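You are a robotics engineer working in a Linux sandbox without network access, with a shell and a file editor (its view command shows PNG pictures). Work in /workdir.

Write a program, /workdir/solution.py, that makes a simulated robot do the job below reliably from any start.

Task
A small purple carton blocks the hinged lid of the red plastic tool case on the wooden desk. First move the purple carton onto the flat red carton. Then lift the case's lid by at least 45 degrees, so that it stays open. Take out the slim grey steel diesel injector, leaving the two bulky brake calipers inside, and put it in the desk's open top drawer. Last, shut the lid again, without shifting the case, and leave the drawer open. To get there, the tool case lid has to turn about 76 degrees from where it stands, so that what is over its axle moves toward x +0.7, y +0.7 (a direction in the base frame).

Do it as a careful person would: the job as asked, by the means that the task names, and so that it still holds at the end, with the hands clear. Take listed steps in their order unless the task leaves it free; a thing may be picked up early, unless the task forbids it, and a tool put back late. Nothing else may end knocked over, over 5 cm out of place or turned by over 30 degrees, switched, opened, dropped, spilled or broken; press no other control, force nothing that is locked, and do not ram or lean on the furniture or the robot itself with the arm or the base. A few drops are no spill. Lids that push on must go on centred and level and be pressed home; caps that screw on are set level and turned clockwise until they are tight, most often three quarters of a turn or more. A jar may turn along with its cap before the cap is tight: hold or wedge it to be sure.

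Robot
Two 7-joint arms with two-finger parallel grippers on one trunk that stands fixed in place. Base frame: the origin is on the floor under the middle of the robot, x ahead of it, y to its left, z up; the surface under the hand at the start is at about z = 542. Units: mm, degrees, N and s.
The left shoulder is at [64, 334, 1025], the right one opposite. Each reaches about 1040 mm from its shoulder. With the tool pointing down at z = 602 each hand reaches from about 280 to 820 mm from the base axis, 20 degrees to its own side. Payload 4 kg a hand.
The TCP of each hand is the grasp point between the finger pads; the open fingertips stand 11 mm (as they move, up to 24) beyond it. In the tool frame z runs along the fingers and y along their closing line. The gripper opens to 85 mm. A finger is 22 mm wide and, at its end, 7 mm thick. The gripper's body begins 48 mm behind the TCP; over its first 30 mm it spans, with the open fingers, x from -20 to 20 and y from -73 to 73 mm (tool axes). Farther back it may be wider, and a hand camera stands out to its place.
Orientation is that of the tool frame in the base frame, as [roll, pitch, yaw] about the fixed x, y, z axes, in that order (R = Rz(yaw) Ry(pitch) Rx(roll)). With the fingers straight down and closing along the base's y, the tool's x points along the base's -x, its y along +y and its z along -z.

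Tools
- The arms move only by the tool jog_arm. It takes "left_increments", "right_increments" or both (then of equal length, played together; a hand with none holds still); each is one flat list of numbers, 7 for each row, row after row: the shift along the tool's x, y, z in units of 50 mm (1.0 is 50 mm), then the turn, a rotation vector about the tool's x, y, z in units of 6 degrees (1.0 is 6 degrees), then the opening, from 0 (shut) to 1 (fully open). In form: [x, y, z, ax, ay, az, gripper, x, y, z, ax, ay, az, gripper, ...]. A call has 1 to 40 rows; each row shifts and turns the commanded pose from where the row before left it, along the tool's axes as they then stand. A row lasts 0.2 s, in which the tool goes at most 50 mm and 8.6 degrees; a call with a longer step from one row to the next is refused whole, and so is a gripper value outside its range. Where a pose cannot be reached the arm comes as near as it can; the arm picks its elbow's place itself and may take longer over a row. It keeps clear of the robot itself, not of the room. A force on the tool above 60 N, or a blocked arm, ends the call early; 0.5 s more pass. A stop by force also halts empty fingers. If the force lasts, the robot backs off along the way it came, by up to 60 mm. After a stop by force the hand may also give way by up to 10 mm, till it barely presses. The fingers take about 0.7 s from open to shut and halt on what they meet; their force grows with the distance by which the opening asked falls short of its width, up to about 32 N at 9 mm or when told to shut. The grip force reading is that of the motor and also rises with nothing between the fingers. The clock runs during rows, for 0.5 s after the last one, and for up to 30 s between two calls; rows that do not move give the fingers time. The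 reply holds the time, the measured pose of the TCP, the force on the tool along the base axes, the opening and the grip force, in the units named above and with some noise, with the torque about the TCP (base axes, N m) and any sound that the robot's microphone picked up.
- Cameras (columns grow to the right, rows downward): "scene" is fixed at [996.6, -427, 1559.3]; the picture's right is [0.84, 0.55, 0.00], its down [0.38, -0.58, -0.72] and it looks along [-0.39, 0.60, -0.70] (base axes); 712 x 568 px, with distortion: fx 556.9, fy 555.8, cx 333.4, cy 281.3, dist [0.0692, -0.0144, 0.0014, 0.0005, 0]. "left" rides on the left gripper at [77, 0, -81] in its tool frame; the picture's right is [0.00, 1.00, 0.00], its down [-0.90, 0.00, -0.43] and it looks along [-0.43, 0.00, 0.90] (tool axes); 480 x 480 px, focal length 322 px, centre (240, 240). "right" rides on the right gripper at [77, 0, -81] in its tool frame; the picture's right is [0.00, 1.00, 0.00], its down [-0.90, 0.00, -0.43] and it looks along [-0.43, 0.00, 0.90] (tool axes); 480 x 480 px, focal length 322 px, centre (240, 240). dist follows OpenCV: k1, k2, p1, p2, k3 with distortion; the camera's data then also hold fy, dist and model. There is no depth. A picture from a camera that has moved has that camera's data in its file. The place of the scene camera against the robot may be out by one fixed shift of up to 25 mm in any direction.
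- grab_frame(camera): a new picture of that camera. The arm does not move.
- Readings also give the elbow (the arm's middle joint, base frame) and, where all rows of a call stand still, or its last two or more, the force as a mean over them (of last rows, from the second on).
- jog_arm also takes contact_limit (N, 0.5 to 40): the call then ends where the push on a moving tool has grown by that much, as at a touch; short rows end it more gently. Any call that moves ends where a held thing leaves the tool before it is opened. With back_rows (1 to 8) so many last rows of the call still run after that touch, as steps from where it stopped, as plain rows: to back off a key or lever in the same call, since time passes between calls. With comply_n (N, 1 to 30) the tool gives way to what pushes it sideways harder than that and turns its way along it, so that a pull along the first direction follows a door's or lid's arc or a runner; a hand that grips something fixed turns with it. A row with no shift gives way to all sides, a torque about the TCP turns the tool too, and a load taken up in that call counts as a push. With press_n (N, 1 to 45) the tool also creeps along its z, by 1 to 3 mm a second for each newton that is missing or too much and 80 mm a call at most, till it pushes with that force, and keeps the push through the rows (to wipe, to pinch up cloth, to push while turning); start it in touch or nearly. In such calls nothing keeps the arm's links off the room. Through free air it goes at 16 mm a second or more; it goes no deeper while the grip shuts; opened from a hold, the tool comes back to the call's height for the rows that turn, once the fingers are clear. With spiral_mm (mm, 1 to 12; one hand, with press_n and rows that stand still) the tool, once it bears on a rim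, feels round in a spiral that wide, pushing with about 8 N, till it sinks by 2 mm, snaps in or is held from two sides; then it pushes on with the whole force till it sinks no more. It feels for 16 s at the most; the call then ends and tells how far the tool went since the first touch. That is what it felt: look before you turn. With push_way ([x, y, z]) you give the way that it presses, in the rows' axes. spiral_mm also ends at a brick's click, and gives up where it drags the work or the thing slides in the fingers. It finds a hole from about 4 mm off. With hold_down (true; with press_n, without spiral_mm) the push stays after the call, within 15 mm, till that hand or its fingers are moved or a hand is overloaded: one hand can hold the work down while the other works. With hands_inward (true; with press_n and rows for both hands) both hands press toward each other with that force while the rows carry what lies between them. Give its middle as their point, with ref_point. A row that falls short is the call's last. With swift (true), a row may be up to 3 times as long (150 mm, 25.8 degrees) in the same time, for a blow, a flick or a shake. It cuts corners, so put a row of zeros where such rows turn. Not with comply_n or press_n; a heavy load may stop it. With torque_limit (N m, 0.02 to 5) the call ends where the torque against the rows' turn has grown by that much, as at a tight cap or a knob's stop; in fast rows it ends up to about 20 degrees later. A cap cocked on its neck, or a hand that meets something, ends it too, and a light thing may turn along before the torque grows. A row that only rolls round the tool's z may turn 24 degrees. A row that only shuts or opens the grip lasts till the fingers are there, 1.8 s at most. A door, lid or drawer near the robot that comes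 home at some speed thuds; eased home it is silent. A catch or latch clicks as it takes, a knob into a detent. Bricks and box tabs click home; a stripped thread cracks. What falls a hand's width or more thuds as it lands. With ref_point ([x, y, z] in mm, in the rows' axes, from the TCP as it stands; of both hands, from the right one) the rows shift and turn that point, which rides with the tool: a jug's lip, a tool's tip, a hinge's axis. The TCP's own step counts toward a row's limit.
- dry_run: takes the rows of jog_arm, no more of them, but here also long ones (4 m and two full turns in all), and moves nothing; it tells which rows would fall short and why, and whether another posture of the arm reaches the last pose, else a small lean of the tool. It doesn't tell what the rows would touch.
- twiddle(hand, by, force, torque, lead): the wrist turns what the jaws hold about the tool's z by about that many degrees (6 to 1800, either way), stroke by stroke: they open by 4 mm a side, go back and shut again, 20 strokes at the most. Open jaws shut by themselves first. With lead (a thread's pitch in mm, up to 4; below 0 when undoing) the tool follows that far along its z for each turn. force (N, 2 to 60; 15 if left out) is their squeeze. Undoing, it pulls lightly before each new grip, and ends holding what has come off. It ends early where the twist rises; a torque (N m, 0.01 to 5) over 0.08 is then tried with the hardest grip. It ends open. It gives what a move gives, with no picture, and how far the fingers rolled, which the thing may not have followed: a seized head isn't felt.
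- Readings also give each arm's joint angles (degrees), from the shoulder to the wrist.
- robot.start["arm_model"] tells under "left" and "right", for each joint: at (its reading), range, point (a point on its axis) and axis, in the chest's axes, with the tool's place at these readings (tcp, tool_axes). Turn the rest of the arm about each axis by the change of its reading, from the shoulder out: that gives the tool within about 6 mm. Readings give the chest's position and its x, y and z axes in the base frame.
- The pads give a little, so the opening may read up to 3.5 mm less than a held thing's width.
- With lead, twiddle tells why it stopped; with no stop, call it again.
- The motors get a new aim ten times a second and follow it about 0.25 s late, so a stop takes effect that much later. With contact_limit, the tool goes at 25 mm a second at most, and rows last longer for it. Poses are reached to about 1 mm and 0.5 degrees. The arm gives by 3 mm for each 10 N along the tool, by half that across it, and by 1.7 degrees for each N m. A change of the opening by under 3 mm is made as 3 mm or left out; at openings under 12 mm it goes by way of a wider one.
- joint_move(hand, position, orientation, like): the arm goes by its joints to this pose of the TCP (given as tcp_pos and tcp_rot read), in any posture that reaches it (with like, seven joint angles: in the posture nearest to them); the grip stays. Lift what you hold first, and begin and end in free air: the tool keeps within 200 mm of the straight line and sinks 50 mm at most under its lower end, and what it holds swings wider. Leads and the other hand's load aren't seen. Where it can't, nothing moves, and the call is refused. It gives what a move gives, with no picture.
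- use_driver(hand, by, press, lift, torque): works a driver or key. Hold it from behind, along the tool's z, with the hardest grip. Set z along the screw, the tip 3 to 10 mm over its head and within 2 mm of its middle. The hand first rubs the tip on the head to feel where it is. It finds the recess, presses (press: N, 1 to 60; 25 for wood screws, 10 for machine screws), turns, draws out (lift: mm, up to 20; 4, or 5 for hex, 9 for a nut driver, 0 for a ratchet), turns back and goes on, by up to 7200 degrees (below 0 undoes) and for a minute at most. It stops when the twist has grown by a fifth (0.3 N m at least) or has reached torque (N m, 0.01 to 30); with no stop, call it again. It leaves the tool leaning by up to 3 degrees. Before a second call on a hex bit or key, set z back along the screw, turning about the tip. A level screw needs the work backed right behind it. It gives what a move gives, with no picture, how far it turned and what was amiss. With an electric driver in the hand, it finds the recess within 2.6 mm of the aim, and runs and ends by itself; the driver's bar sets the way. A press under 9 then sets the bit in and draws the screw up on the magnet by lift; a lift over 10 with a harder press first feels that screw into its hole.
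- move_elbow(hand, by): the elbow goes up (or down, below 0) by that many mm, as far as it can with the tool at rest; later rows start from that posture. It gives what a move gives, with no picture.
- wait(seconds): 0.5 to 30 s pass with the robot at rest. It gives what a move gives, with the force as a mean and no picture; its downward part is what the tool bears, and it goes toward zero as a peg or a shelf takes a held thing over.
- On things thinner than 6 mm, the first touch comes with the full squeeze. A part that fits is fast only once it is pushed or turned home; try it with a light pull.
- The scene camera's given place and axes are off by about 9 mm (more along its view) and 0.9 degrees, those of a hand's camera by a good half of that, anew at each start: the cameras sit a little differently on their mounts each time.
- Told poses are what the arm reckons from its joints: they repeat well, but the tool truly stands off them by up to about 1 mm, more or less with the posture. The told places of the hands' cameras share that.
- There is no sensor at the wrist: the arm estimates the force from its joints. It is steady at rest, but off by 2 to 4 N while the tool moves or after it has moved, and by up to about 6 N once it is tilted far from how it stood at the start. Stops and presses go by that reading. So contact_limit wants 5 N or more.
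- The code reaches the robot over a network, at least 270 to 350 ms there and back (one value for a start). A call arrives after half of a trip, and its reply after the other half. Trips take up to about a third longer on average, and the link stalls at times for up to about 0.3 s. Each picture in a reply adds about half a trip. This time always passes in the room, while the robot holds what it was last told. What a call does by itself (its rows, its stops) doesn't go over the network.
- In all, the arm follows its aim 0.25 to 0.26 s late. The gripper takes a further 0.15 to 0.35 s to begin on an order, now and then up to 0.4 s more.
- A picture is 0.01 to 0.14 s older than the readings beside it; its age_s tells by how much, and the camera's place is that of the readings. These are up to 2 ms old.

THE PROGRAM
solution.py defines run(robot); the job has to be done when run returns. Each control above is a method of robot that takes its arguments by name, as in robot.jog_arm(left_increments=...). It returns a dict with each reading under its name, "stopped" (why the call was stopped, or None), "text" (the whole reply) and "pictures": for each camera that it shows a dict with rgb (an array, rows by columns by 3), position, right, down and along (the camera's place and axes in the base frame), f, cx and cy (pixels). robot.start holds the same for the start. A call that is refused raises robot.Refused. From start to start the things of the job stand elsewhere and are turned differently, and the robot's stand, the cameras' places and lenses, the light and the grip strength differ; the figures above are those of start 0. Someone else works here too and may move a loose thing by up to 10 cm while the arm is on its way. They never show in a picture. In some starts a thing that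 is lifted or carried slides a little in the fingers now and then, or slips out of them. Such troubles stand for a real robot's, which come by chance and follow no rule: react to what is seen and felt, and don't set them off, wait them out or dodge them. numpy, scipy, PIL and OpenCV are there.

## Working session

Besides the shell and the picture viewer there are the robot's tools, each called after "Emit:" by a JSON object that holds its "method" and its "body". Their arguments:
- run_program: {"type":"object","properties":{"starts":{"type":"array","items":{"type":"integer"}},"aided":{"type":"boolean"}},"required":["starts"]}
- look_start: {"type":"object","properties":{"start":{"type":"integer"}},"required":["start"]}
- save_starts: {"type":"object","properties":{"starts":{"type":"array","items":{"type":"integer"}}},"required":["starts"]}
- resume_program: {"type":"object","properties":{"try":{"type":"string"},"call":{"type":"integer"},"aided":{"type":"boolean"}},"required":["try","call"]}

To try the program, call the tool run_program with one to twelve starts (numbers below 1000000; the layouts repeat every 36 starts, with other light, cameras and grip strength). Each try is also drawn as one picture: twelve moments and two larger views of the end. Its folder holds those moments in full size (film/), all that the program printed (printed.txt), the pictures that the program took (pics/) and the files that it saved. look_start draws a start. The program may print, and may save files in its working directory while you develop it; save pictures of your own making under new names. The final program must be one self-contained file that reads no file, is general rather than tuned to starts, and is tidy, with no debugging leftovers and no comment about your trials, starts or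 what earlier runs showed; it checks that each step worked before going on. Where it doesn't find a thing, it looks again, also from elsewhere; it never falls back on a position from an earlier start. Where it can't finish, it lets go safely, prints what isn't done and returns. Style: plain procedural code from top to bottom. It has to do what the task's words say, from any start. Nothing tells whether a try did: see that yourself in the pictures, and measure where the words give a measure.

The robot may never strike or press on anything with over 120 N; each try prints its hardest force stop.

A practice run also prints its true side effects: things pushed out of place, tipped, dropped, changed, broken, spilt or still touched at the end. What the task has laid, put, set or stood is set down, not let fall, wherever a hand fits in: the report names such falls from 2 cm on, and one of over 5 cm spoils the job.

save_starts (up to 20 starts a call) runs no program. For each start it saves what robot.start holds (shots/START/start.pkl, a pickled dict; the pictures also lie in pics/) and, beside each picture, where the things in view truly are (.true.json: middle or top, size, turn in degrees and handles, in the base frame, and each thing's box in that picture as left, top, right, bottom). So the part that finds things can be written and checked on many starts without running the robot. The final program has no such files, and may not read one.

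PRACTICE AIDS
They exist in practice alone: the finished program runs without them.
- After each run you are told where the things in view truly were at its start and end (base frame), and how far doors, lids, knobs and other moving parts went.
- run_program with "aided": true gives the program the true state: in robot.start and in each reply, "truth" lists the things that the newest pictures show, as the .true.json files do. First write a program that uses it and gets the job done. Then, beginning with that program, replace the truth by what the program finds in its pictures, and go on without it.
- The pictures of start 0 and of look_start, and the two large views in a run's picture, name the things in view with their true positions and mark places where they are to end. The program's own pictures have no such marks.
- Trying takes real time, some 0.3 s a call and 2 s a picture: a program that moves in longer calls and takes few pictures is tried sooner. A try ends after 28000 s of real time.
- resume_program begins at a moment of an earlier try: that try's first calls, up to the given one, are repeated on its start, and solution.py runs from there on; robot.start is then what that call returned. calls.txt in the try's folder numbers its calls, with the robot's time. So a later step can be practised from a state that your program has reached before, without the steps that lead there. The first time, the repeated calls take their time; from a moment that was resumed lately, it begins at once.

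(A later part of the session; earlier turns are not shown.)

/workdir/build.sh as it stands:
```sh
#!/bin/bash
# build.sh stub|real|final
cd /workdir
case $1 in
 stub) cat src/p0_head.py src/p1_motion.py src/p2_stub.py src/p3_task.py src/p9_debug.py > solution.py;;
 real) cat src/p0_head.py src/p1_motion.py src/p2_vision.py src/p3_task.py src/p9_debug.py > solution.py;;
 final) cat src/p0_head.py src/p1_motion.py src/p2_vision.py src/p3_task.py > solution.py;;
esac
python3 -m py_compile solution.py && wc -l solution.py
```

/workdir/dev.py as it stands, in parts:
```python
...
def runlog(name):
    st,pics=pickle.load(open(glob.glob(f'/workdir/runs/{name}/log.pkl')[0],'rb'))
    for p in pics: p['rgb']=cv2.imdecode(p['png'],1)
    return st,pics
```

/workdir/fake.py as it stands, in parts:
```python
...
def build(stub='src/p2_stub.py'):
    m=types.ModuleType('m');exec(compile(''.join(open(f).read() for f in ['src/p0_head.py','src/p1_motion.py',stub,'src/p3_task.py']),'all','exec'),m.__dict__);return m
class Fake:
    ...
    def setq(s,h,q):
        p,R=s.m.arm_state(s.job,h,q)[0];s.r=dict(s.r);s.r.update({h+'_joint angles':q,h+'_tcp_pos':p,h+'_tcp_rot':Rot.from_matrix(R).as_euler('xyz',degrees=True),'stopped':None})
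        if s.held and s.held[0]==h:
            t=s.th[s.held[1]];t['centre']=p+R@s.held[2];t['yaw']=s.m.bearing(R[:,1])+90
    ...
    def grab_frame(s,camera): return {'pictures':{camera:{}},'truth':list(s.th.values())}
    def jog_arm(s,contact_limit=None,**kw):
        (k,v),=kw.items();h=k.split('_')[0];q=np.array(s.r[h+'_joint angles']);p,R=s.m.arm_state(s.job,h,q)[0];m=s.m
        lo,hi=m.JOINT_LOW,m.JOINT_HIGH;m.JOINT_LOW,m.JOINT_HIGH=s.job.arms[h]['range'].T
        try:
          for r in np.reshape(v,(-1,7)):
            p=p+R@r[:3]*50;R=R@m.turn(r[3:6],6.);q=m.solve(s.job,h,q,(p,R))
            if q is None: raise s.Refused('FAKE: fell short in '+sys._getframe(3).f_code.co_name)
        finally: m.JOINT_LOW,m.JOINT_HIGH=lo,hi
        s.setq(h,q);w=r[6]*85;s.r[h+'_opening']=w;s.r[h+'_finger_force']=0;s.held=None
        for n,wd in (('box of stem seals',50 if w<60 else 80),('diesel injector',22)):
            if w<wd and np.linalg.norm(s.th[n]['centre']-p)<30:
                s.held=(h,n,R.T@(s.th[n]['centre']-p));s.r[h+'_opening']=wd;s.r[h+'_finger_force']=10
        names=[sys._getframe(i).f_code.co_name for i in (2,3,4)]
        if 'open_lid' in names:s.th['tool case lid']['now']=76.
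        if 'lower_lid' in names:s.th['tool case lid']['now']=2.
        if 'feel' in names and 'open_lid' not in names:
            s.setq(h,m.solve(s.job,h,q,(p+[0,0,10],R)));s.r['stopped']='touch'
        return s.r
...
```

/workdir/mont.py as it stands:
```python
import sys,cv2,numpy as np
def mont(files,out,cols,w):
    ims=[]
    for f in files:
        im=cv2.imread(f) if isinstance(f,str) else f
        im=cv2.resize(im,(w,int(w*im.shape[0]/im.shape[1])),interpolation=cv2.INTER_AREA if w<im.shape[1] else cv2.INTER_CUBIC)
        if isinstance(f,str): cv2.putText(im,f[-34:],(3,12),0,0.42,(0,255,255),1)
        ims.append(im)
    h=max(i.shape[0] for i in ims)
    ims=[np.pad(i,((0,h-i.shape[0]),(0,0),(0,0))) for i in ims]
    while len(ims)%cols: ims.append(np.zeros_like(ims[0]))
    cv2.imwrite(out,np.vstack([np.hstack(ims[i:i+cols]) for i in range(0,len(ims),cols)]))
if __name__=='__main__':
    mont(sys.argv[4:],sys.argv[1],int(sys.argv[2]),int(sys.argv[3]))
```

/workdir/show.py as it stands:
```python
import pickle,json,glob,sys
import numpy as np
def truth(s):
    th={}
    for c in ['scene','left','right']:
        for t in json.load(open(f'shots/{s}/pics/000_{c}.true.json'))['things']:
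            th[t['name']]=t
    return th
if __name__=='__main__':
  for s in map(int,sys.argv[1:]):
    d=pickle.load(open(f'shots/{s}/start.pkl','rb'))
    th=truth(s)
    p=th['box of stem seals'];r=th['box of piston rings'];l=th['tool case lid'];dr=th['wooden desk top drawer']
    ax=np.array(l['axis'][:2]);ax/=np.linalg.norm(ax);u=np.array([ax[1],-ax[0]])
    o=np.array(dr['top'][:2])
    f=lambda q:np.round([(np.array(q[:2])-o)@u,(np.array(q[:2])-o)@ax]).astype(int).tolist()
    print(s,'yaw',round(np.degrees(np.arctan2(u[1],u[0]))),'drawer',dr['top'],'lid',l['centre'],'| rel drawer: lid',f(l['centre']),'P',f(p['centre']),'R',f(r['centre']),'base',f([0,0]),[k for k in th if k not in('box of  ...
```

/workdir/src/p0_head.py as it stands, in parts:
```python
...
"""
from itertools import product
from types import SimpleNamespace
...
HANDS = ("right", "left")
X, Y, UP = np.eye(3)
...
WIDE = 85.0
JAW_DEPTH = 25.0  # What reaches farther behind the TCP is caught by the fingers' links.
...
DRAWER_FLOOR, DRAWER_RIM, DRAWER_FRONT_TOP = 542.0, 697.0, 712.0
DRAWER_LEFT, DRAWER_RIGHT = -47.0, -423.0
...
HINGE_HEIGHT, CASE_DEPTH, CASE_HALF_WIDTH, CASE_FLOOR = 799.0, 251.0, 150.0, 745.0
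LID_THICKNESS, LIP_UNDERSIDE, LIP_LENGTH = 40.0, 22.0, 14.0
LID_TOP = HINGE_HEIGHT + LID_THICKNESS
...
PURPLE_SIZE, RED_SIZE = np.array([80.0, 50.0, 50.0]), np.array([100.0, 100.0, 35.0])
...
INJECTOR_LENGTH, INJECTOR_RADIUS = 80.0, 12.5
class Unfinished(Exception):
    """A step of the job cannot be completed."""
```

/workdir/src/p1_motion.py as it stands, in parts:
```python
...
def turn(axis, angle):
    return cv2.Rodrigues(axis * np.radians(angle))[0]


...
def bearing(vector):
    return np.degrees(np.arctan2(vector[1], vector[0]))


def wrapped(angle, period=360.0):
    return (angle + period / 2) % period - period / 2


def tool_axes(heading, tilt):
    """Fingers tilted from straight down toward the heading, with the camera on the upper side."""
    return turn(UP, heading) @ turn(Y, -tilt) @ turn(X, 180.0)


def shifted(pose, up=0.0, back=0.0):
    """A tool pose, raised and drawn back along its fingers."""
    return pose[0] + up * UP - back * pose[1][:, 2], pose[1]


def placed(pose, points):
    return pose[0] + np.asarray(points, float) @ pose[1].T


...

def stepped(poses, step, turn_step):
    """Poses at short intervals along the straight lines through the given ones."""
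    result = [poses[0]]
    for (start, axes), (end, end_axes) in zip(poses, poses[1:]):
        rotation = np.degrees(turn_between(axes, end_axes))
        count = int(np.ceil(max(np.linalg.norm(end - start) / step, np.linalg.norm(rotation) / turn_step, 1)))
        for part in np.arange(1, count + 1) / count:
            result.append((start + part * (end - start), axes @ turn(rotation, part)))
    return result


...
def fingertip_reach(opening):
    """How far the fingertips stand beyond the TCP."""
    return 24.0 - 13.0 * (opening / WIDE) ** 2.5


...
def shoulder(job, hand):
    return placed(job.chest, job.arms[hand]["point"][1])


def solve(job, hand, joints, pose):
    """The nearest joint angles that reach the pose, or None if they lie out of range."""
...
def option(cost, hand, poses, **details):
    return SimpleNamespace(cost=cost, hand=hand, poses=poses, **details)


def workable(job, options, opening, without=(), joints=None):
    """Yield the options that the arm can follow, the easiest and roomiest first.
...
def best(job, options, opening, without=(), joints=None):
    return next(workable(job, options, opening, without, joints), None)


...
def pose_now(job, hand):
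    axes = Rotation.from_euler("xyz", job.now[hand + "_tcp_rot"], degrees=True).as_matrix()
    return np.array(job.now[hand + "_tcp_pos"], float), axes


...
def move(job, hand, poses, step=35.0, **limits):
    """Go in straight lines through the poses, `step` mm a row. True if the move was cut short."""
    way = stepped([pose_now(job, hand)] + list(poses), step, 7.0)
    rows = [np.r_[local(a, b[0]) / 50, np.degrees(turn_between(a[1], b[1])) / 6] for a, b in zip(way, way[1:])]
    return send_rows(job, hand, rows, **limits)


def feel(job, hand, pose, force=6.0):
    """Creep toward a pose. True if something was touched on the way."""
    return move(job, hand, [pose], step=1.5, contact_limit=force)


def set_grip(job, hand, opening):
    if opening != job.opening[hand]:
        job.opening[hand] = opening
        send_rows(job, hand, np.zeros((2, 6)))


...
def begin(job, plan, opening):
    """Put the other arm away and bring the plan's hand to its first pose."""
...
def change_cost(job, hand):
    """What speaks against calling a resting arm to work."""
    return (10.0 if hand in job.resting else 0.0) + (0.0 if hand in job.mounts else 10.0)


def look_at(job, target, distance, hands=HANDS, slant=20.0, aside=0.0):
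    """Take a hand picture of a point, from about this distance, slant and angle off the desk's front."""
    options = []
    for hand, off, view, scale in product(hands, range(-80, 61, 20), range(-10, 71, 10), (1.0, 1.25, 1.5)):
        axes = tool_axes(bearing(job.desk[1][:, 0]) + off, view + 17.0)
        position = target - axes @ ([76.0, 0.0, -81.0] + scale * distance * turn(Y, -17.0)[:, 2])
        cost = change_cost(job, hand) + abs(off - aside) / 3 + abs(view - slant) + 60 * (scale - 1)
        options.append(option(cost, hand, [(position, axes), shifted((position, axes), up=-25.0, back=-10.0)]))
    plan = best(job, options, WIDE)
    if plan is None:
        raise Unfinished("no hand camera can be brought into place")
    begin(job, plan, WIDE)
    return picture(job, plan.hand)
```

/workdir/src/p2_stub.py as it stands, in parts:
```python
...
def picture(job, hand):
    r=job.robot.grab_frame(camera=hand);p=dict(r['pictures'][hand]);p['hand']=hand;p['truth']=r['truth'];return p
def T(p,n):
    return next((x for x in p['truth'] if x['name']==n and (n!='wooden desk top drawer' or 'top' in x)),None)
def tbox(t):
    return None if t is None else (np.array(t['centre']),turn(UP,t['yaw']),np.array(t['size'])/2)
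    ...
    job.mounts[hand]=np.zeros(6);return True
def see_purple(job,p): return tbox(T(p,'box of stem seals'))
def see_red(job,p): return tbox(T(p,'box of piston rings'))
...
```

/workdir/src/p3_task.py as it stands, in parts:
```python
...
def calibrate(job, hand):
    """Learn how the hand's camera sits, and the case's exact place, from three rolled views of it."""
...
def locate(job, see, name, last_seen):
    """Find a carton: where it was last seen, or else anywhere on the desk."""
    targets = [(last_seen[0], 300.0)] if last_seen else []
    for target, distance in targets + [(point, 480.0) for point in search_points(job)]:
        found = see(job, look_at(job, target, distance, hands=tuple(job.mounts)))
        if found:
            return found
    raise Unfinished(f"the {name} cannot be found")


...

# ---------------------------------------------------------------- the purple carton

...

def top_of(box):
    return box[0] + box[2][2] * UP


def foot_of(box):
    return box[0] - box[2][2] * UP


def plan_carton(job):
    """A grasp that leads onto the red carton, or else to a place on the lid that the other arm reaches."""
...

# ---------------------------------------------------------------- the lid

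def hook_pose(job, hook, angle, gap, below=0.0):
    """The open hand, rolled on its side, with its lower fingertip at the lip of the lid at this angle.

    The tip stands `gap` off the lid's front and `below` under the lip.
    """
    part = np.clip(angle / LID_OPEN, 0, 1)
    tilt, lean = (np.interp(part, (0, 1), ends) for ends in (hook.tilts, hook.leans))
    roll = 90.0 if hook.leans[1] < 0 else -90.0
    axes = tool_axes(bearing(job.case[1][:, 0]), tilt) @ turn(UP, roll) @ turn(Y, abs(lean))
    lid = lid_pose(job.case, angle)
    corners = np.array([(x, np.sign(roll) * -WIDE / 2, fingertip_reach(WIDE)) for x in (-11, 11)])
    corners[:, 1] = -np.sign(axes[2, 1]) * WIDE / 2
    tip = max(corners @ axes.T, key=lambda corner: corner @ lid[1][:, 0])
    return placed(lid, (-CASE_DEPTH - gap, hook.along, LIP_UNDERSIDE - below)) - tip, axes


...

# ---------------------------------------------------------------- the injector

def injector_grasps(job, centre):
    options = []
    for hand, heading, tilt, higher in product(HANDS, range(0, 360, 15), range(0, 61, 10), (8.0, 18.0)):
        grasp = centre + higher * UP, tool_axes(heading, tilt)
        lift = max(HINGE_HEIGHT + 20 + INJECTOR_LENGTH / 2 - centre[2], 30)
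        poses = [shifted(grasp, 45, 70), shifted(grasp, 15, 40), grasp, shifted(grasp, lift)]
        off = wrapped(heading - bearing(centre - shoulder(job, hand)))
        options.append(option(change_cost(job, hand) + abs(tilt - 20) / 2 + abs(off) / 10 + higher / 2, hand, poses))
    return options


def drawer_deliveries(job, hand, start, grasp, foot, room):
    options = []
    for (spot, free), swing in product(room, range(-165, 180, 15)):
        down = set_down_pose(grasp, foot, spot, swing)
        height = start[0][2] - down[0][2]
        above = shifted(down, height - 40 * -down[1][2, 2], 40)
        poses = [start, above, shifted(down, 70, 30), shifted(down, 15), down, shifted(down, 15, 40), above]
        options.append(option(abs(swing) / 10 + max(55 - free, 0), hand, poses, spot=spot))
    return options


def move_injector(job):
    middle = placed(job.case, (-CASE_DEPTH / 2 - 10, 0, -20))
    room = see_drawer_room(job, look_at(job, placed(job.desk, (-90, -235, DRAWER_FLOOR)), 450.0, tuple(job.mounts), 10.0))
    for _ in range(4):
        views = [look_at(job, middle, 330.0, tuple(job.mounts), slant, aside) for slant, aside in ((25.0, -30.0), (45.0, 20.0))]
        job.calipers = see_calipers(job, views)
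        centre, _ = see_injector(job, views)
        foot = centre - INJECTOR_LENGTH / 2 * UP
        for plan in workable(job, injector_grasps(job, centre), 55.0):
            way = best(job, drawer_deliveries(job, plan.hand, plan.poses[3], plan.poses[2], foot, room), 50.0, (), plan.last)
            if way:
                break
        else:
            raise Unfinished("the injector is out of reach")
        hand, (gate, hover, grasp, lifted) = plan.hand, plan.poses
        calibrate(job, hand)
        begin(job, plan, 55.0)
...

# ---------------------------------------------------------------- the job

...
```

View /tmp/m.png

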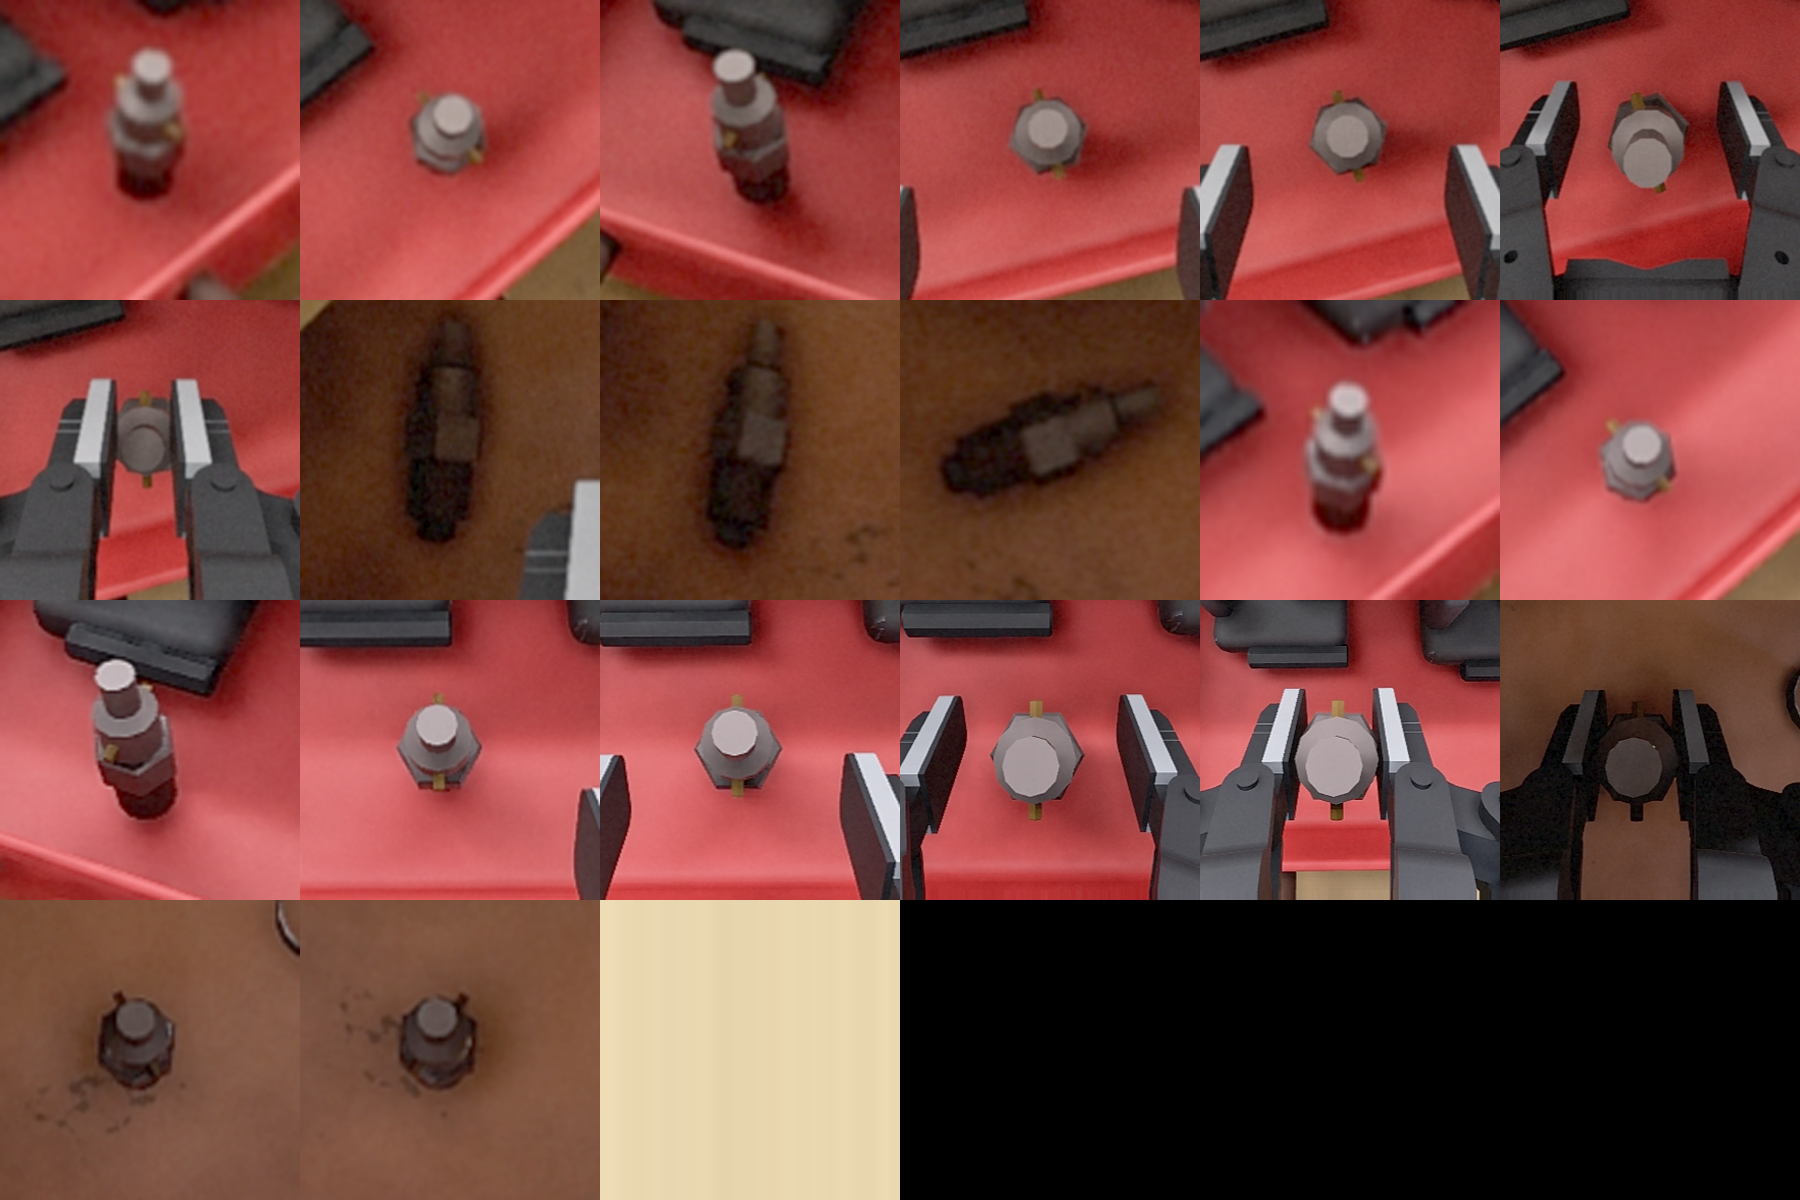

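```bash
cd /workdir && cat > exp/e6.py <<'E'

def run(robot):
    start = robot.start
    job = SimpleNamespace(robot=robot, now=robot.wait(seconds=0.5), opening=dict.fromkeys(HANDS, WIDE))
    h='right'
    def inj():
        t=T(picture(job,h),'diesel injector');return t
    t=inj() or T({'truth':robot.grab_frame(camera='scene')['truth']},'diesel injector');c=np.array(t['centre']);print(t,pose_now(job,h))
    set_grip(job,h,50.)
    move(job,h,[(c+[-20,0,130],tool_axes(0,10))])
    for off,dz in [(0,8),(-15,8),(-30,8),(45,8),(60,8),(-90,8),(15,0),(0,-8),(0,20),(0,30),(0,40),(0,52)]:
        t=inj();c=np.array(t['centre']);y=t['yaw']
        if t['tilt']>10: print('fell');break
        g=(c+dz*UP,tool_axes(wrapped(y+off,180),3))
        move(job,h,[(c+75*UP,g[1])]);move(job,h,[g],step=10)
        set_grip(job,h,0.);o1=job.now['right_opening'];t1=inj()
        s=move(job,h,[shifted(g,15)],step=10);o2=job.now['right_opening'];t2=inj()
        print(off,dz,'open',o1,o2,job.now['right_finger_force'],'rel yaw',wrapped(y+off-t1['yaw'],180),wrapped(y+off-t2['yaw'],180),'z',t2['centre'][2],s,job.now['right_force'])
        feel(job,h,shifted(g,-5));set_grip(job,h,50.);move(job,h,[(c+75*UP,g[1])],step=15)
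E
cat src/p0_head.py src/p1_motion.py src/p2_stub.py exp/e6.py > solution.py
```

```text
(no output)
```

Emit:
{"method": "resume_program", "body": {"try": "005_start2", "call": 66, "aided": true}}

```text
start 2: the program ran to its end; ended at 300 s after 124 calls; force stops 0; side effects: none; picture: runs/011_start2/film.png
truly, at the start (base frame, mm): box of stem seals middle [794.0, -617.0, 864.0], turned -30.0 degrees; box of piston rings middle [654.0, -229.0, 757.0], turned 61.0 degrees; tool case lid middle [760.0, -550.0, 830.0], turned to -0.0 degrees (shut 0.0, open 105.0); wooden desk top drawer top [458.0, -344.0, 542.0], turned -90.0 degrees; brake caliper middle [622.0, 69.0, 957.0], turned -90.0 degrees; can of copper grease middle [608.0, 218.0, 1249.0], turned -89.0 degrees; brake caliper middle [622.0, 220.0, 957.0], turned -89.0 degrees
truly, at the end (base frame, mm): box of stem seals middle [654.0, -230.0, 800.0], turned -30.0 degrees; box of piston rings middle [654.0, -229.0, 757.0], turned 61.0 degrees; tool case lid middle [896.0, -550.0, 929.0], turned to 80.5 degrees (shut 0.0, open 105.0); diesel injector middle [696.0, -526.0, 785.0], turned 0.0 degrees; wooden desk top drawer top [458.0, -344.0, 542.0], turned -90.0 degrees; tool case middle [737.0, -550.0, 770.0], turned -90.0 degrees; brake caliper middle [811.0, -482.0, 782.0], turned 0.0 degrees; rusty caliper middle [801.0, -622.0, 782.0], turned 0.0 degrees; spray bottle middle [580.0, -850.0, 875.0], turned 20.0 degrees; tin of body filler middle [909.0, -249.0, 775.0], turned -88.0 degrees; brake caliper middle [622.0, 69.0, 957.0], turned -90.0 degrees; second spray bottle trigger middle [546.0, -863.0, 965.0], turned to -0.0 degrees (shut 0.0, open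 20.0); can of copper grease middle [608.0, 218.0, 1249.0], turned -89.0 degrees; wooden desk top drawer middle [412.0, -344.0, 593.0], slid to 260.0 (shut 0.0, open 332.0); hose clip middle [412.0, -430.0, 547.0], turned -92.0 degrees; brake caliper middle [622.0, 220.0, 957.0], turned -89.0 degrees
truly, parts that move: tool case lid turns from 0 (shut) to 105 (open) degrees: -0 at the start, -0 to 80.5 on the way, 80.5 at the end; second spray bottle trigger turns from 0 (shut) to 20 (open) degrees: -0 at the start, -0 to -0 on the way, -0 at the end; wooden desk top drawer slides from 0 (shut) to 332 (open) mm: 260 at the start, 260 to 260 on the way, 260 at the end; wooden desk bottom drawer slides from 0 (shut) to 332 (open) mm: 0 at the start, 0 to 0 on the way, 0 at the end
{'name': 'diesel injector', 'centre': [691.0, -520.0, 785.0], 'size': [29.0, 25.0, 80.0], 'yaw': 0.0, 'tilt': 0, 'foot_top_z': [745.0, 825.0]} (array([ 686.7, -550.3,  918.2]), array([[ 8.66020128e-01,  2.61798723e-03,  5.00002285e-01],
       [ 3.02299280e-03, -9.99995431e-01,  5.31656882e-09],
       [ 5.00000000e-01,  1.51149870e-03, -8.66024085e-01]]))
0 8 open 24.8 24.8 25.2 rel yaw 0.0 0.0 z 800.0 False [0.1, 0.7, -4.3]
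-15 8 open 27.5 27.5 25.0 rel yaw -15.0 -14.0 z 799.0 False [-0.2, 1.5, -3.7]
-30 8 open 28.7 28.7 24.3 rel yaw -30.0 -30.0 z 800.0 False [2.0, 0.6, -2.2]
45 8 open 27.5 27.5 24.3 rel yaw 46.0 45.0 z 800.0 False [2.1, 1.5, -4.5]
60 8 open 24.8 24.8 25.0 rel yaw 60.0 60.0 z 800.0 False [1.7, 1.9, -2.4]
-90 8 open 28.7 28.7 24.6 rel yaw -90.0 -89.0 z 800.0 False [1.0, 0.9, -2.9]
15 0 open 27.5 27.5 24.4 rel yaw 15.0 16.0 z 800.0 False [1.1, 1.8, -4.0]
0 -8 open 24.8 24.8 25.0 rel yaw 0.0 0.0 z 798.0 False [0.3, 1.2, -2.8]
0 20 open 25.2 25.2 24.8 rel yaw 0.0 0.0 z 800.0 False [-0.4, 2.0, -2.3]
0 30 open 15.6 15.6 24.2 rel yaw 0.0 0.0 z 797.0 False [0.8, 1.4, -3.8]
0 40 open 15.6 15.6 25.0 rel yaw 0.0 0.0 z 800.0 False [1.3, 1.1, -2.6]
0 52 open 15.6 15.6 25.2 rel yaw 0.0 0.0 z 800.0 False [1.4, 2.2, -2.2]
```

```bash
cd /workdir && export OMP_NUM_THREADS=1 && python3 - <<'E'
s=open('src/p3_task.py').read()
a=s.index('# ---------------------------------------------------------------- the purple carton')
b=s.index('# ---------------------------------------------------------------- the lid')
c=s.index('# ---------------------------------------------------------------- the injector')
d=s.index('# ---------------------------------------------------------------- the job')
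carton='''# ---------------------------------------------------------------- handling loose things

def holds(job, hand):
    return job.now[hand + "_opening"] > job.opening[hand] + 2.0 and job.now[hand + "_finger_force"] > 3.0


def carried(grasp, foot, spot, swing):
    """The tool's pose that brings a held thing's foot onto the spot, swung about the vertical."""
    return spot + turn(UP, swing) @ (grasp[0] - foot), turn(UP, swing) @ grasp[1]


def swing_between(box, other):
    period = 180.0 if box[2][0] > box[2][1] else 90.0
    return wrapped(bearing(other[1][:, 0]) - bearing(box[1][:, 0]), period)


def same_place(box, other):
    return other is not None and np.linalg.norm(box[0] - other[0]) < 8.0 and abs(swing_between(box, other)) < 12.0


def set_down(job, hand, opening):
    """Lower what is held until a second touch confirms that it stands, then open the fingers."""
    for _ in range(8):
        pose = pose_now(job, hand)
        if not holds(job, hand):
            break
        if feel(job, hand, shifted(pose, -55.0)) and pose[0][2] - pose_now(job, hand)[0][2] < 3.0:
            break
    set_grip(job, hand, opening)


def pick(job, plan, box, see):
    """Close in on a thing, checking that it stays put, then grip and lift it. True if it is held."""
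    hand, (gate, hover, grasp, lifted) = plan.hand, plan.poses
    calibrate(job, hand)
    begin(job, plan, plan.opening)
    move(job, hand, [hover], step=20.0)
    seen = see(job, picture(job, hand), box)
    if same_place(box, seen):
        hover, grasp = (carried(pose, box[0], seen[0], swing_between(box, seen)) for pose in (hover, grasp))
        blocked = move(job, hand, [hover, grasp], step=5.0, contact_limit=8.0)
        if not blocked and same_place(seen, see(job, picture(job, hand), seen)):
            set_grip(job, hand, plan.grip)
            if holds(job, hand) and abs(job.now[hand + "_opening"] - plan.width) < 5.0:
                if not move(job, hand, [lifted], step=12.0) and holds(job, hand):
                    return True
            set_down(job, hand, plan.opening)
    move(job, hand, [hover, gate], step=20.0)
    return False


def carry(job, hand, poses):
    """Take a held thing through the poses, higher up once it hangs low in the fingers. False if it is lost."""
    sag = 0.0
    for pose in poses:
        if move(job, hand, [shifted(pose, sag)], step=25.0) and holds(job, hand):
            sag = 50.0
            move(job, hand, [shifted(pose_now(job, hand), sag), shifted(pose, sag)], step=20.0)
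        if not holds(job, hand):
            return False
    return True


# ---------------------------------------------------------------- the purple carton

def carton_grasps(job):
    """Grasps across the carton: squarely, or askew so that the jaws turn it, or else by its ends."""
    centre, axes, half = job.purple
    options = []
    for hand, side, skew, tilt in product(HANDS, range(4), (0, -10, 10, -20, 20), range(10, 71, 10)):
        width, length = 2 * half[1 - side % 2], 2 * half[side % 2]
        if width > length and skew:
            continue
        heading = bearing(axes[:, 0]) + 90 * side
        inside = min((JAW_DEPTH - 14 * np.cos(np.radians(tilt))) / np.sin(np.radians(tilt)), length / 2)
        grasp = centre + turn(UP, heading) @ (inside - length / 2, 0, half[2] - 14), tool_axes(heading + skew, tilt)
        lifted = shifted(grasp, LID_TOP + 30 - foot_of(job.purple)[2])
        cost = change_cost(job, hand) + abs(tilt - 20) / 2 + abs(skew) + 1.5 * (width - PURPLE_SIZE[1])
        options.append(option(cost, hand, [shifted(grasp, 35, 80), shifted(grasp, 18, 35), grasp, lifted],
                              width=width, opening=WIDE, grip=width - 4.5, skew=skew))
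    return options


def carton_deliveries(job, plan, spots):
    """Ways to set the lifted carton on one of the spots; on the lid, lengthwise toward the other arm."""
    grasp, lifted = plan.poses[2:]
    other = shoulder(job, HANDS[plan.hand == HANDS[0]])
    options = []
    for spot, swing in product(spots, range(-165, 180, 15)):
        down = carried(grasp, foot_of(job.purple), spot, swing)
        cost = abs(swing) / 10
        if spot[2] > HINGE_HEIGHT:
            length = bearing(down[1][:, 1]) + (90 if plan.width < PURPLE_SIZE[0] else 0)
            cost += abs(wrapped(length - bearing(spot - other), 180)) + np.linalg.norm(spot - other) / 5
        poses = [lifted, shifted(down, lifted[0][2] - down[0][2]), shifted(down, 28), down,
                 shifted(down, 18, 35), shifted(down, 60, 70)]
        options.append(option(cost, plan.hand, poses, spot=spot, swing=swing))
    return options


def plan_carton(job):
    """A grasp and a way onto the red carton, or else to a place on the lid that the other arm reaches."""
    handover = [placed(job.case, (x, y, LID_THICKNESS)) for x in (-195, -150) for y in (-70, 0, 80)]
    for spots in ([top_of(job.red)], handover):
        for plan in islice(workable(job, carton_grasps(job), WIDE, ("purple",)), 40):
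            way = best(job, carton_deliveries(job, plan, spots), WIDE, ("purple",), plan.last)
            if way:
                return plan, way
    raise Unfinished("the cartons are out of reach")


def place_carton(job, plan, way):
    """Carry the held carton to its spot and set it down; back it goes if the red carton has been moved."""
    hand, (lifted, above, near, _, *away) = plan.hand, way.poses
    for pose in (above, near):
        if not carry(job, hand, [pose]):
            away = [shifted(pose_now(job, hand), 40, 50)]
            break
        if not red_in_place(job, picture(job, hand)):
            carry(job, hand, [above, lifted])
            away = plan.poses[1::-1]
            break
    else:
        half = job.purple[2]
        job.purple = way.spot + half[2] * UP, turn(UP, way.swing + plan.skew) @ job.purple[1], half
    set_down(job, hand, WIDE)
    move(job, hand, away, step=20.0)


def move_carton(job):
    for _ in range(10):
        job.purple = locate(job, see_purple, "purple carton", job.purple)
        job.red = locate(job, see_red, "flat red carton", job.red)
        if np.linalg.norm(foot_of(job.purple) - top_of(job.red)) < 20.0:
            return
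        plan, way = plan_carton(job)
        if pick(job, plan, job.purple, see_purple):
            place_carton(job, plan, way)
    raise Unfinished("the purple carton does not stay on the red carton")


'''
inj='''# ---------------------------------------------------------------- the injector

def injector_grasps(job, injector):
    """Grasps by the hexagon in the injector's middle; one that lies askew is turned by the jaws."""
    centre, axes, half = injector
    upright = half[2] > half[0]
    options = []
    for hand, off, tilt, back in product(HANDS, range(-180, 180, 15), range(0, 61, 10), (3.0, 11.0)):
        heading = bearing((job.case[1] if upright else axes)[:, 0]) + off
        skew = abs(wrapped(off, 60.0 if upright else 180.0))
        if upright:
            grasp, opening = shifted((centre, tool_axes(heading, tilt)), back=back), 55.0
        elif skew <= 45 and back < 5:
            tips = foot_of(injector) + turn(UP, heading) @ (tilt / 5, 0, 2.5 + 11 * np.sin(np.radians(tilt)))
            grasp, opening = shifted((tips, tool_axes(heading, tilt)), back=fingertip_reach(25.0)), 42.0 + 0.7 * skew
        else:
            continue
        poses = [shifted(grasp, 60, 70), shifted(grasp, 30, 35), grasp,
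                 shifted(grasp, HINGE_HEIGHT + 30 - foot_of(injector)[2])]
        aside = wrapped(heading - bearing(centre - shoulder(job, hand)))
        cost = change_cost(job, hand) + abs(tilt - 20) / 2 + abs(aside) / 10 + back / 2 + skew
        options.append(option(cost, hand, poses, width=2 * INJECTOR_RADIUS, opening=opening, grip=0.0, skew=skew))
    return options


def drawer_deliveries(job, plan, injector, room):
    grasp, lifted = plan.poses[2:]
    options = []
    for (spot, free), swing in product(room, range(-165, 180, 15)):
        down = carried(grasp, foot_of(injector), spot, swing)
        above = shifted(down, lifted[0][2] - down[0][2])
        poses = [lifted, above, shifted(down, 35), down, shifted(down, 15, 25), shifted(above, 0, 25)]
        options.append(option(abs(swing) / 10 + max(50 + injector[2][0] - free, 0), plan.hand, poses, spot=spot))
    return options


def plan_injector(job, injector, room):
    for plan in islice(workable(job, injector_grasps(job, injector), 55.0), 40):
        way = best(job, drawer_deliveries(job, plan, injector, room), 45.0, (), plan.last)
        if way:
            return plan, way
    raise Unfinished("the injector is out of reach")


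def look_in_drawer(job, aside=0.0):
    return look_at(job, placed(job.desk, (-80, -215, DRAWER_FLOOR)), 420.0, slant=10.0, aside=aside)


def find_injector(job):
    """Look for the injector in the case, then in the drawer and all over the desk."""
    for slant, aside in ((10.0, 0.0), (30.0, -30.0), (30.0, 30.0)):
        view = look_at(job, placed(job.case, (-150, 0, -20)), 300.0, slant=slant, aside=aside)
        injector = see_injector(job, view)
        if injector:
            job.calipers = see_calipers(job, view, injector)
            return injector
    return see_injector(job, look_in_drawer(job)) or locate(job, see_injector, "injector", None)


def move_injector(job):
    room = see_drawer_room(job, look_in_drawer(job))
    injector = find_injector(job)
    for _ in range(8):
        if injector[0][2] < DRAWER_RIM:
            return
        plan, way = plan_injector(job, injector, room)
        if not pick(job, plan, injector, see_injector):
            injector = find_injector(job)
        elif carry(job, plan.hand, way.poses[1:3]):
            set_down(job, plan.hand, 45.0)
            move(job, plan.hand, way.poses[4:], step=20.0)
            injector = see_injector(job, look_in_drawer(job)) or find_injector(job)
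        else:
            pose = pose_now(job, plan.hand)
            move(job, plan.hand, [shifted(pose, way.poses[0][0][2] + 20 - pose[0][2])], step=20.0)
            injector = find_injector(job)
    raise Unfinished("the injector does not stay in the fingers")


'''
s=s[:a]+carton+s[b:c]+inj+s[d:]
s=s.replace(", hands=tuple(job.mounts)","")
s=s.replace("""    corners = np.array([(x, np.sign(roll) * -WIDE / 2, fingertip_reach(WIDE)) for x in (-11, 11)])
    corners[:, 1] = -np.sign(axes[2, 1]) * WIDE / 2
""","""    corners = np.array([(x, -np.sign(axes[2, 1]) * WIDE / 2, fingertip_reach(WIDE)) for x in (-11, 11)])
""")
open('src/p3_task.py','w').write(s)

s=open('src/p1_motion.py').read()
s=s.replace("def look_at(job, target, distance, hands=HANDS, slant","def look_at(job, target, distance, slant").replace("product(hands, range(-80","product(job.mounts or HANDS, range(-80")
s=s.replace('''def stepped(''','''def top_of(box):
    return box[0] + box[2][2] * UP


def foot_of(box):
    return box[0] - box[2][2] * UP


def stepped(''')
open('src/p1_motion.py','w').write(s)
s=open('src/p0_head.py').read()
s=s.replace("import product","import islice, product")
open('src/p0_head.py','w').write(s)
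s=open('src/p2_stub.py').read()
s=s[:s.index('def see_purple')]+'''def see_purple(job,p,near=None):
    t=T(p,'box of stem seals')
    if t and t['foot_top_z'][1]-t['foot_top_z'][0]>70: return np.array(t['centre']),turn(UP,t['yaw']),np.array([25.,25,40])
    return tbox(t)
def see_red(job,p): return tbox(T(p,'box of piston rings'))
def red_in_place(job,p):
    b=see_red(job,p);return b is None or np.linalg.norm(b[0]-job.red[0])<15
def see_lid(job,p): return T(p,'tool case lid')['now']
def see_injector(job,p,near=None):
    t=T(p,'diesel injector')
    if t is None: return None
    if t.get('tilt',0)>45: print('LYING',t);return np.array(t['centre']),turn(UP,t['yaw']),np.array([40,12.5,12.5])
    return np.array(t['centre']),np.eye(3),np.array([12.5,12.5,40])
def see_calipers(job,p,inj):
    return [tbox(t) for t in p['truth'] if 'caliper' in t['name'] and np.linalg.norm(t['centre']-job.case[0])<290]
def see_drawer_room(job,p):
    return [(placed(job.desk,(x,y,DRAWER_FLOOR)),min(x+125,y+235,DRAWER_LEFT-y)) for x in range(-100,21,20) for y in range(-210,-70,20)]
'''
open('src/p2_stub.py','w').write(s)
s=open('fake.py').read()
s=s.replace("""            s.setq(h,m.solve(s.job,h,q,(p+[0,0,10],R)));s.r['stopped']='touch'""","""            s.setq(h,m.solve(s.job,h,q,(p+[0,0,10],R)));s.r['stopped']='touch'""")
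s=s.replace("""        lo,hi=m.JOINT_LOW""","""        if sys._getframe(4).f_code.co_name=='set_down':
            t=s.th[s.held[1]];z=t['centre'][2];dz=z-(582 if z<700 else 800 if z<850 else 864)
            s.setq(h,m.solve(s.job,h,q,(p-[0,0,dz],R)));s.r['stopped']='touch';return s.r
        lo,hi=m.JOINT_LOW""")
open('fake.py','w').write(s)
E
(python3 fake.py $(seq 0 2 35) > /tmp/a.txt &  python3 fake.py $(seq 1 2 35) > /tmp/b.txt; wait); cat /tmp/a.txt /tmp/b.txt | sed 's/|open_l[^|]*//; s/|lower_.*|/ /'
```

```text
0 pick r (-52, 60) 50 0|pick r (0, 30) 25 0.0  2s
2 pick r (-30, 20) 50 0|pick r (0, 20) 25 0.0  2s
4 pick r (-79, 30) 50 10|pick r (0, 20) 25 0.0  2s
6 pick r (-61, 20) 50 0|pick r (0, 20) 25 0.0  2s
8 pick r (-33, 40) 50 0|pick r (0, 20) 25 0.0  2s
10 pick r (-86, 20) 50 0|pick r (0, 20) 25 0.0  2s
12 pick r (-49, 40) 50 0|pick r (0, 20) 25 0.0  2s
14 pick r (-67, 50) 50 0|pick r (0, 30) 25 0.0  2s
16 pick r (-14, 30) 50 0|pick r (0, 30) 25 0.0  2s
18 pick r (13, 40) 50 0|pick r (0, 30) 25 0.0  2s
20 pick r (-39, 30) 80 0|pick r (0, 20) 25 0.0  2s
22 pick r (2, 70) 50 0|pick r (0, 40) 25 0.0  2s
24 pick r (-30, 60) 80 0|pick r (0, 40) 25 0.0  2s
26 pick r (9, 40) 50 0|pick r (0, 30) 25 0.0  2s
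28 pick l (-34, 40) 50 0 sw 30|pick l (-60, 30) 25 0.0  2s
30 pick r (-37, 60) 50 0|pick r (0, 30) 25 0.0  2s
32 pick r (-54, 60) 50 0|pick r (0, 30) 25 0.0  2s
34 pick l (-113, 40) 50 10 sw 30|pick l (-120, 20) 25 0.0 sw 30  2s
1 pick r (14, 50) 50 -20|pick r (0, 30) 25 0.0  2s
3 pick r (-30, 40) 50 0|pick r (0, 30) 25 0.0  2s
5 pick l (-92, 40) 50 10 sw 30|pick r (0, 40) 25 0.0  2s
7 pick l (-86, 40) 50 10 sw 30|pick r (0, 40) 25 0.0  2s
9 pick r (-4, 30) 50 0|pick r (0, 30) 25 0.0  1s
11 pick r (36, 60) 50 -10|pick r (0, 40) 25 0.0  2s
13 pick l (-120, 40) 50 0 sw 30|pick r (0, 20) 25 0.0  2s
15 pick r (10, 60) 50 -10|pick r (0, 40) 25 0.0  2s
17 pick r (2, 50) 50 0|pick r (0, 20) 25 0.0  2s
19 pick r (-56, 70) 50 0|pick r (0, 30) 25 0.0  2s
21 pick r (23, 70) 50 -20|pick r (0, 40) 25 0.0  2s
23 pick l (-63, 50) 50 10 sw 30|pick r (0, 40) 25 0.0  2s
25 pick l (-64, 30) 50 0|pick r (0, 20) 25 0.0  2s
27 pick r (-66, 50) 50 0|pick r (0, 30) 25 0.0  2s
29 pick r (-10, 50) 50 0|pick r (0, 40) 25 0.0  2s
31 pick r (-53, 20) 50 0|pick r (0, 20) 25 0.0  2s
33 pick r (30, 50) 50 -10|pick r (0, 30) 25 0.0  2s
35 pick l (-94, 50) 50 10 sw 30|pick r (0, 40) 25 0.0  2s
```

```bash
cd /workdir && ./build.sh stub; cat > summ.py <<'E'
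"""Summary of runs: events worth a look."""
import sys,glob,re,numpy as np
from dev import runlog
for pat in sys.argv[1:]:
  for d in sorted(glob.glob(f'runs/{pat}*')):
    L=open(d+'/printed.txt').read().split('\n');print('==',d[5:],[l for l in L if l.startswith('cpu')],'picks',sum('set_grip' in l and '>pick:' in l and 'begin' not in l and 'set_down' not in l for l in L))
    for l in L:
        l=l.strip()
        if not l or l.startswith('cpu'): continue
        m=re.search(r'err ([\d.]+)',l);q=re.search(r'dq ([\d.]+|-)',l);F=re.search(r'F \[([^\]]*)\]',l)
        odd=(not l[0].isdigit() and not l.startswith('V ')) or 'REFUSED' in l or ('STOP' in l and not ('set_down' in l or 'press_lid' in l)) or ('STOP' in l and 'changed by' not in l) or 'thud' in l or (m and float(m[1])>6 and 'STOP' not in l) or (q and 'STOP' not in l and (q[1]=='-' or float(q[1])>12)) or (F and np.linalg.norm(np.array(F[1].split(),float))>10)
        if odd: print('  ',re.sub(r'>(begin|look_at|feel|set_grip):\d+','',l)[:210])
    try: st,pics=runlog(d[5:])
    except Exception: continue
    if not pics or pics[0]['truth'] is None: continue
    last={}
    for p in [dict(n=0,truth=st['truth'],tag='',job=pics[0]['job'])]+pics:
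        for t in p['truth']:
            if 'centre' not in t or t['name']=='tool case lid' or t['centre'][2]>900: continue
            if t['name'] in('box of stem seals','box of piston rings','diesel injector','tool case','tin of body filler','rusty caliper'):
                c=np.array(t['centre']);case=p['job']['case']
                if t['name'] not in last and t['name'] in('diesel injector','rusty caliper'): print('   first',t['name'],((c-case[0])@case[1]).round(),'yaw',round(t['yaw']-np.degrees(np.arctan2(case[1][1,0],case[1][0,0]))))
                if t['name'] in last and np.linalg.norm(c-last[t['name']])>(1.5 if t['name']=='tool case' else 6) and 'place_' not in p['tag']: print('   moved',p['n'],re.sub(r':\d+','',p['tag'])[:30],t['name'],c-last[t['name']],'z',c[2])
                last[t['name']]=c
E
```

```text
885 solution.py
```

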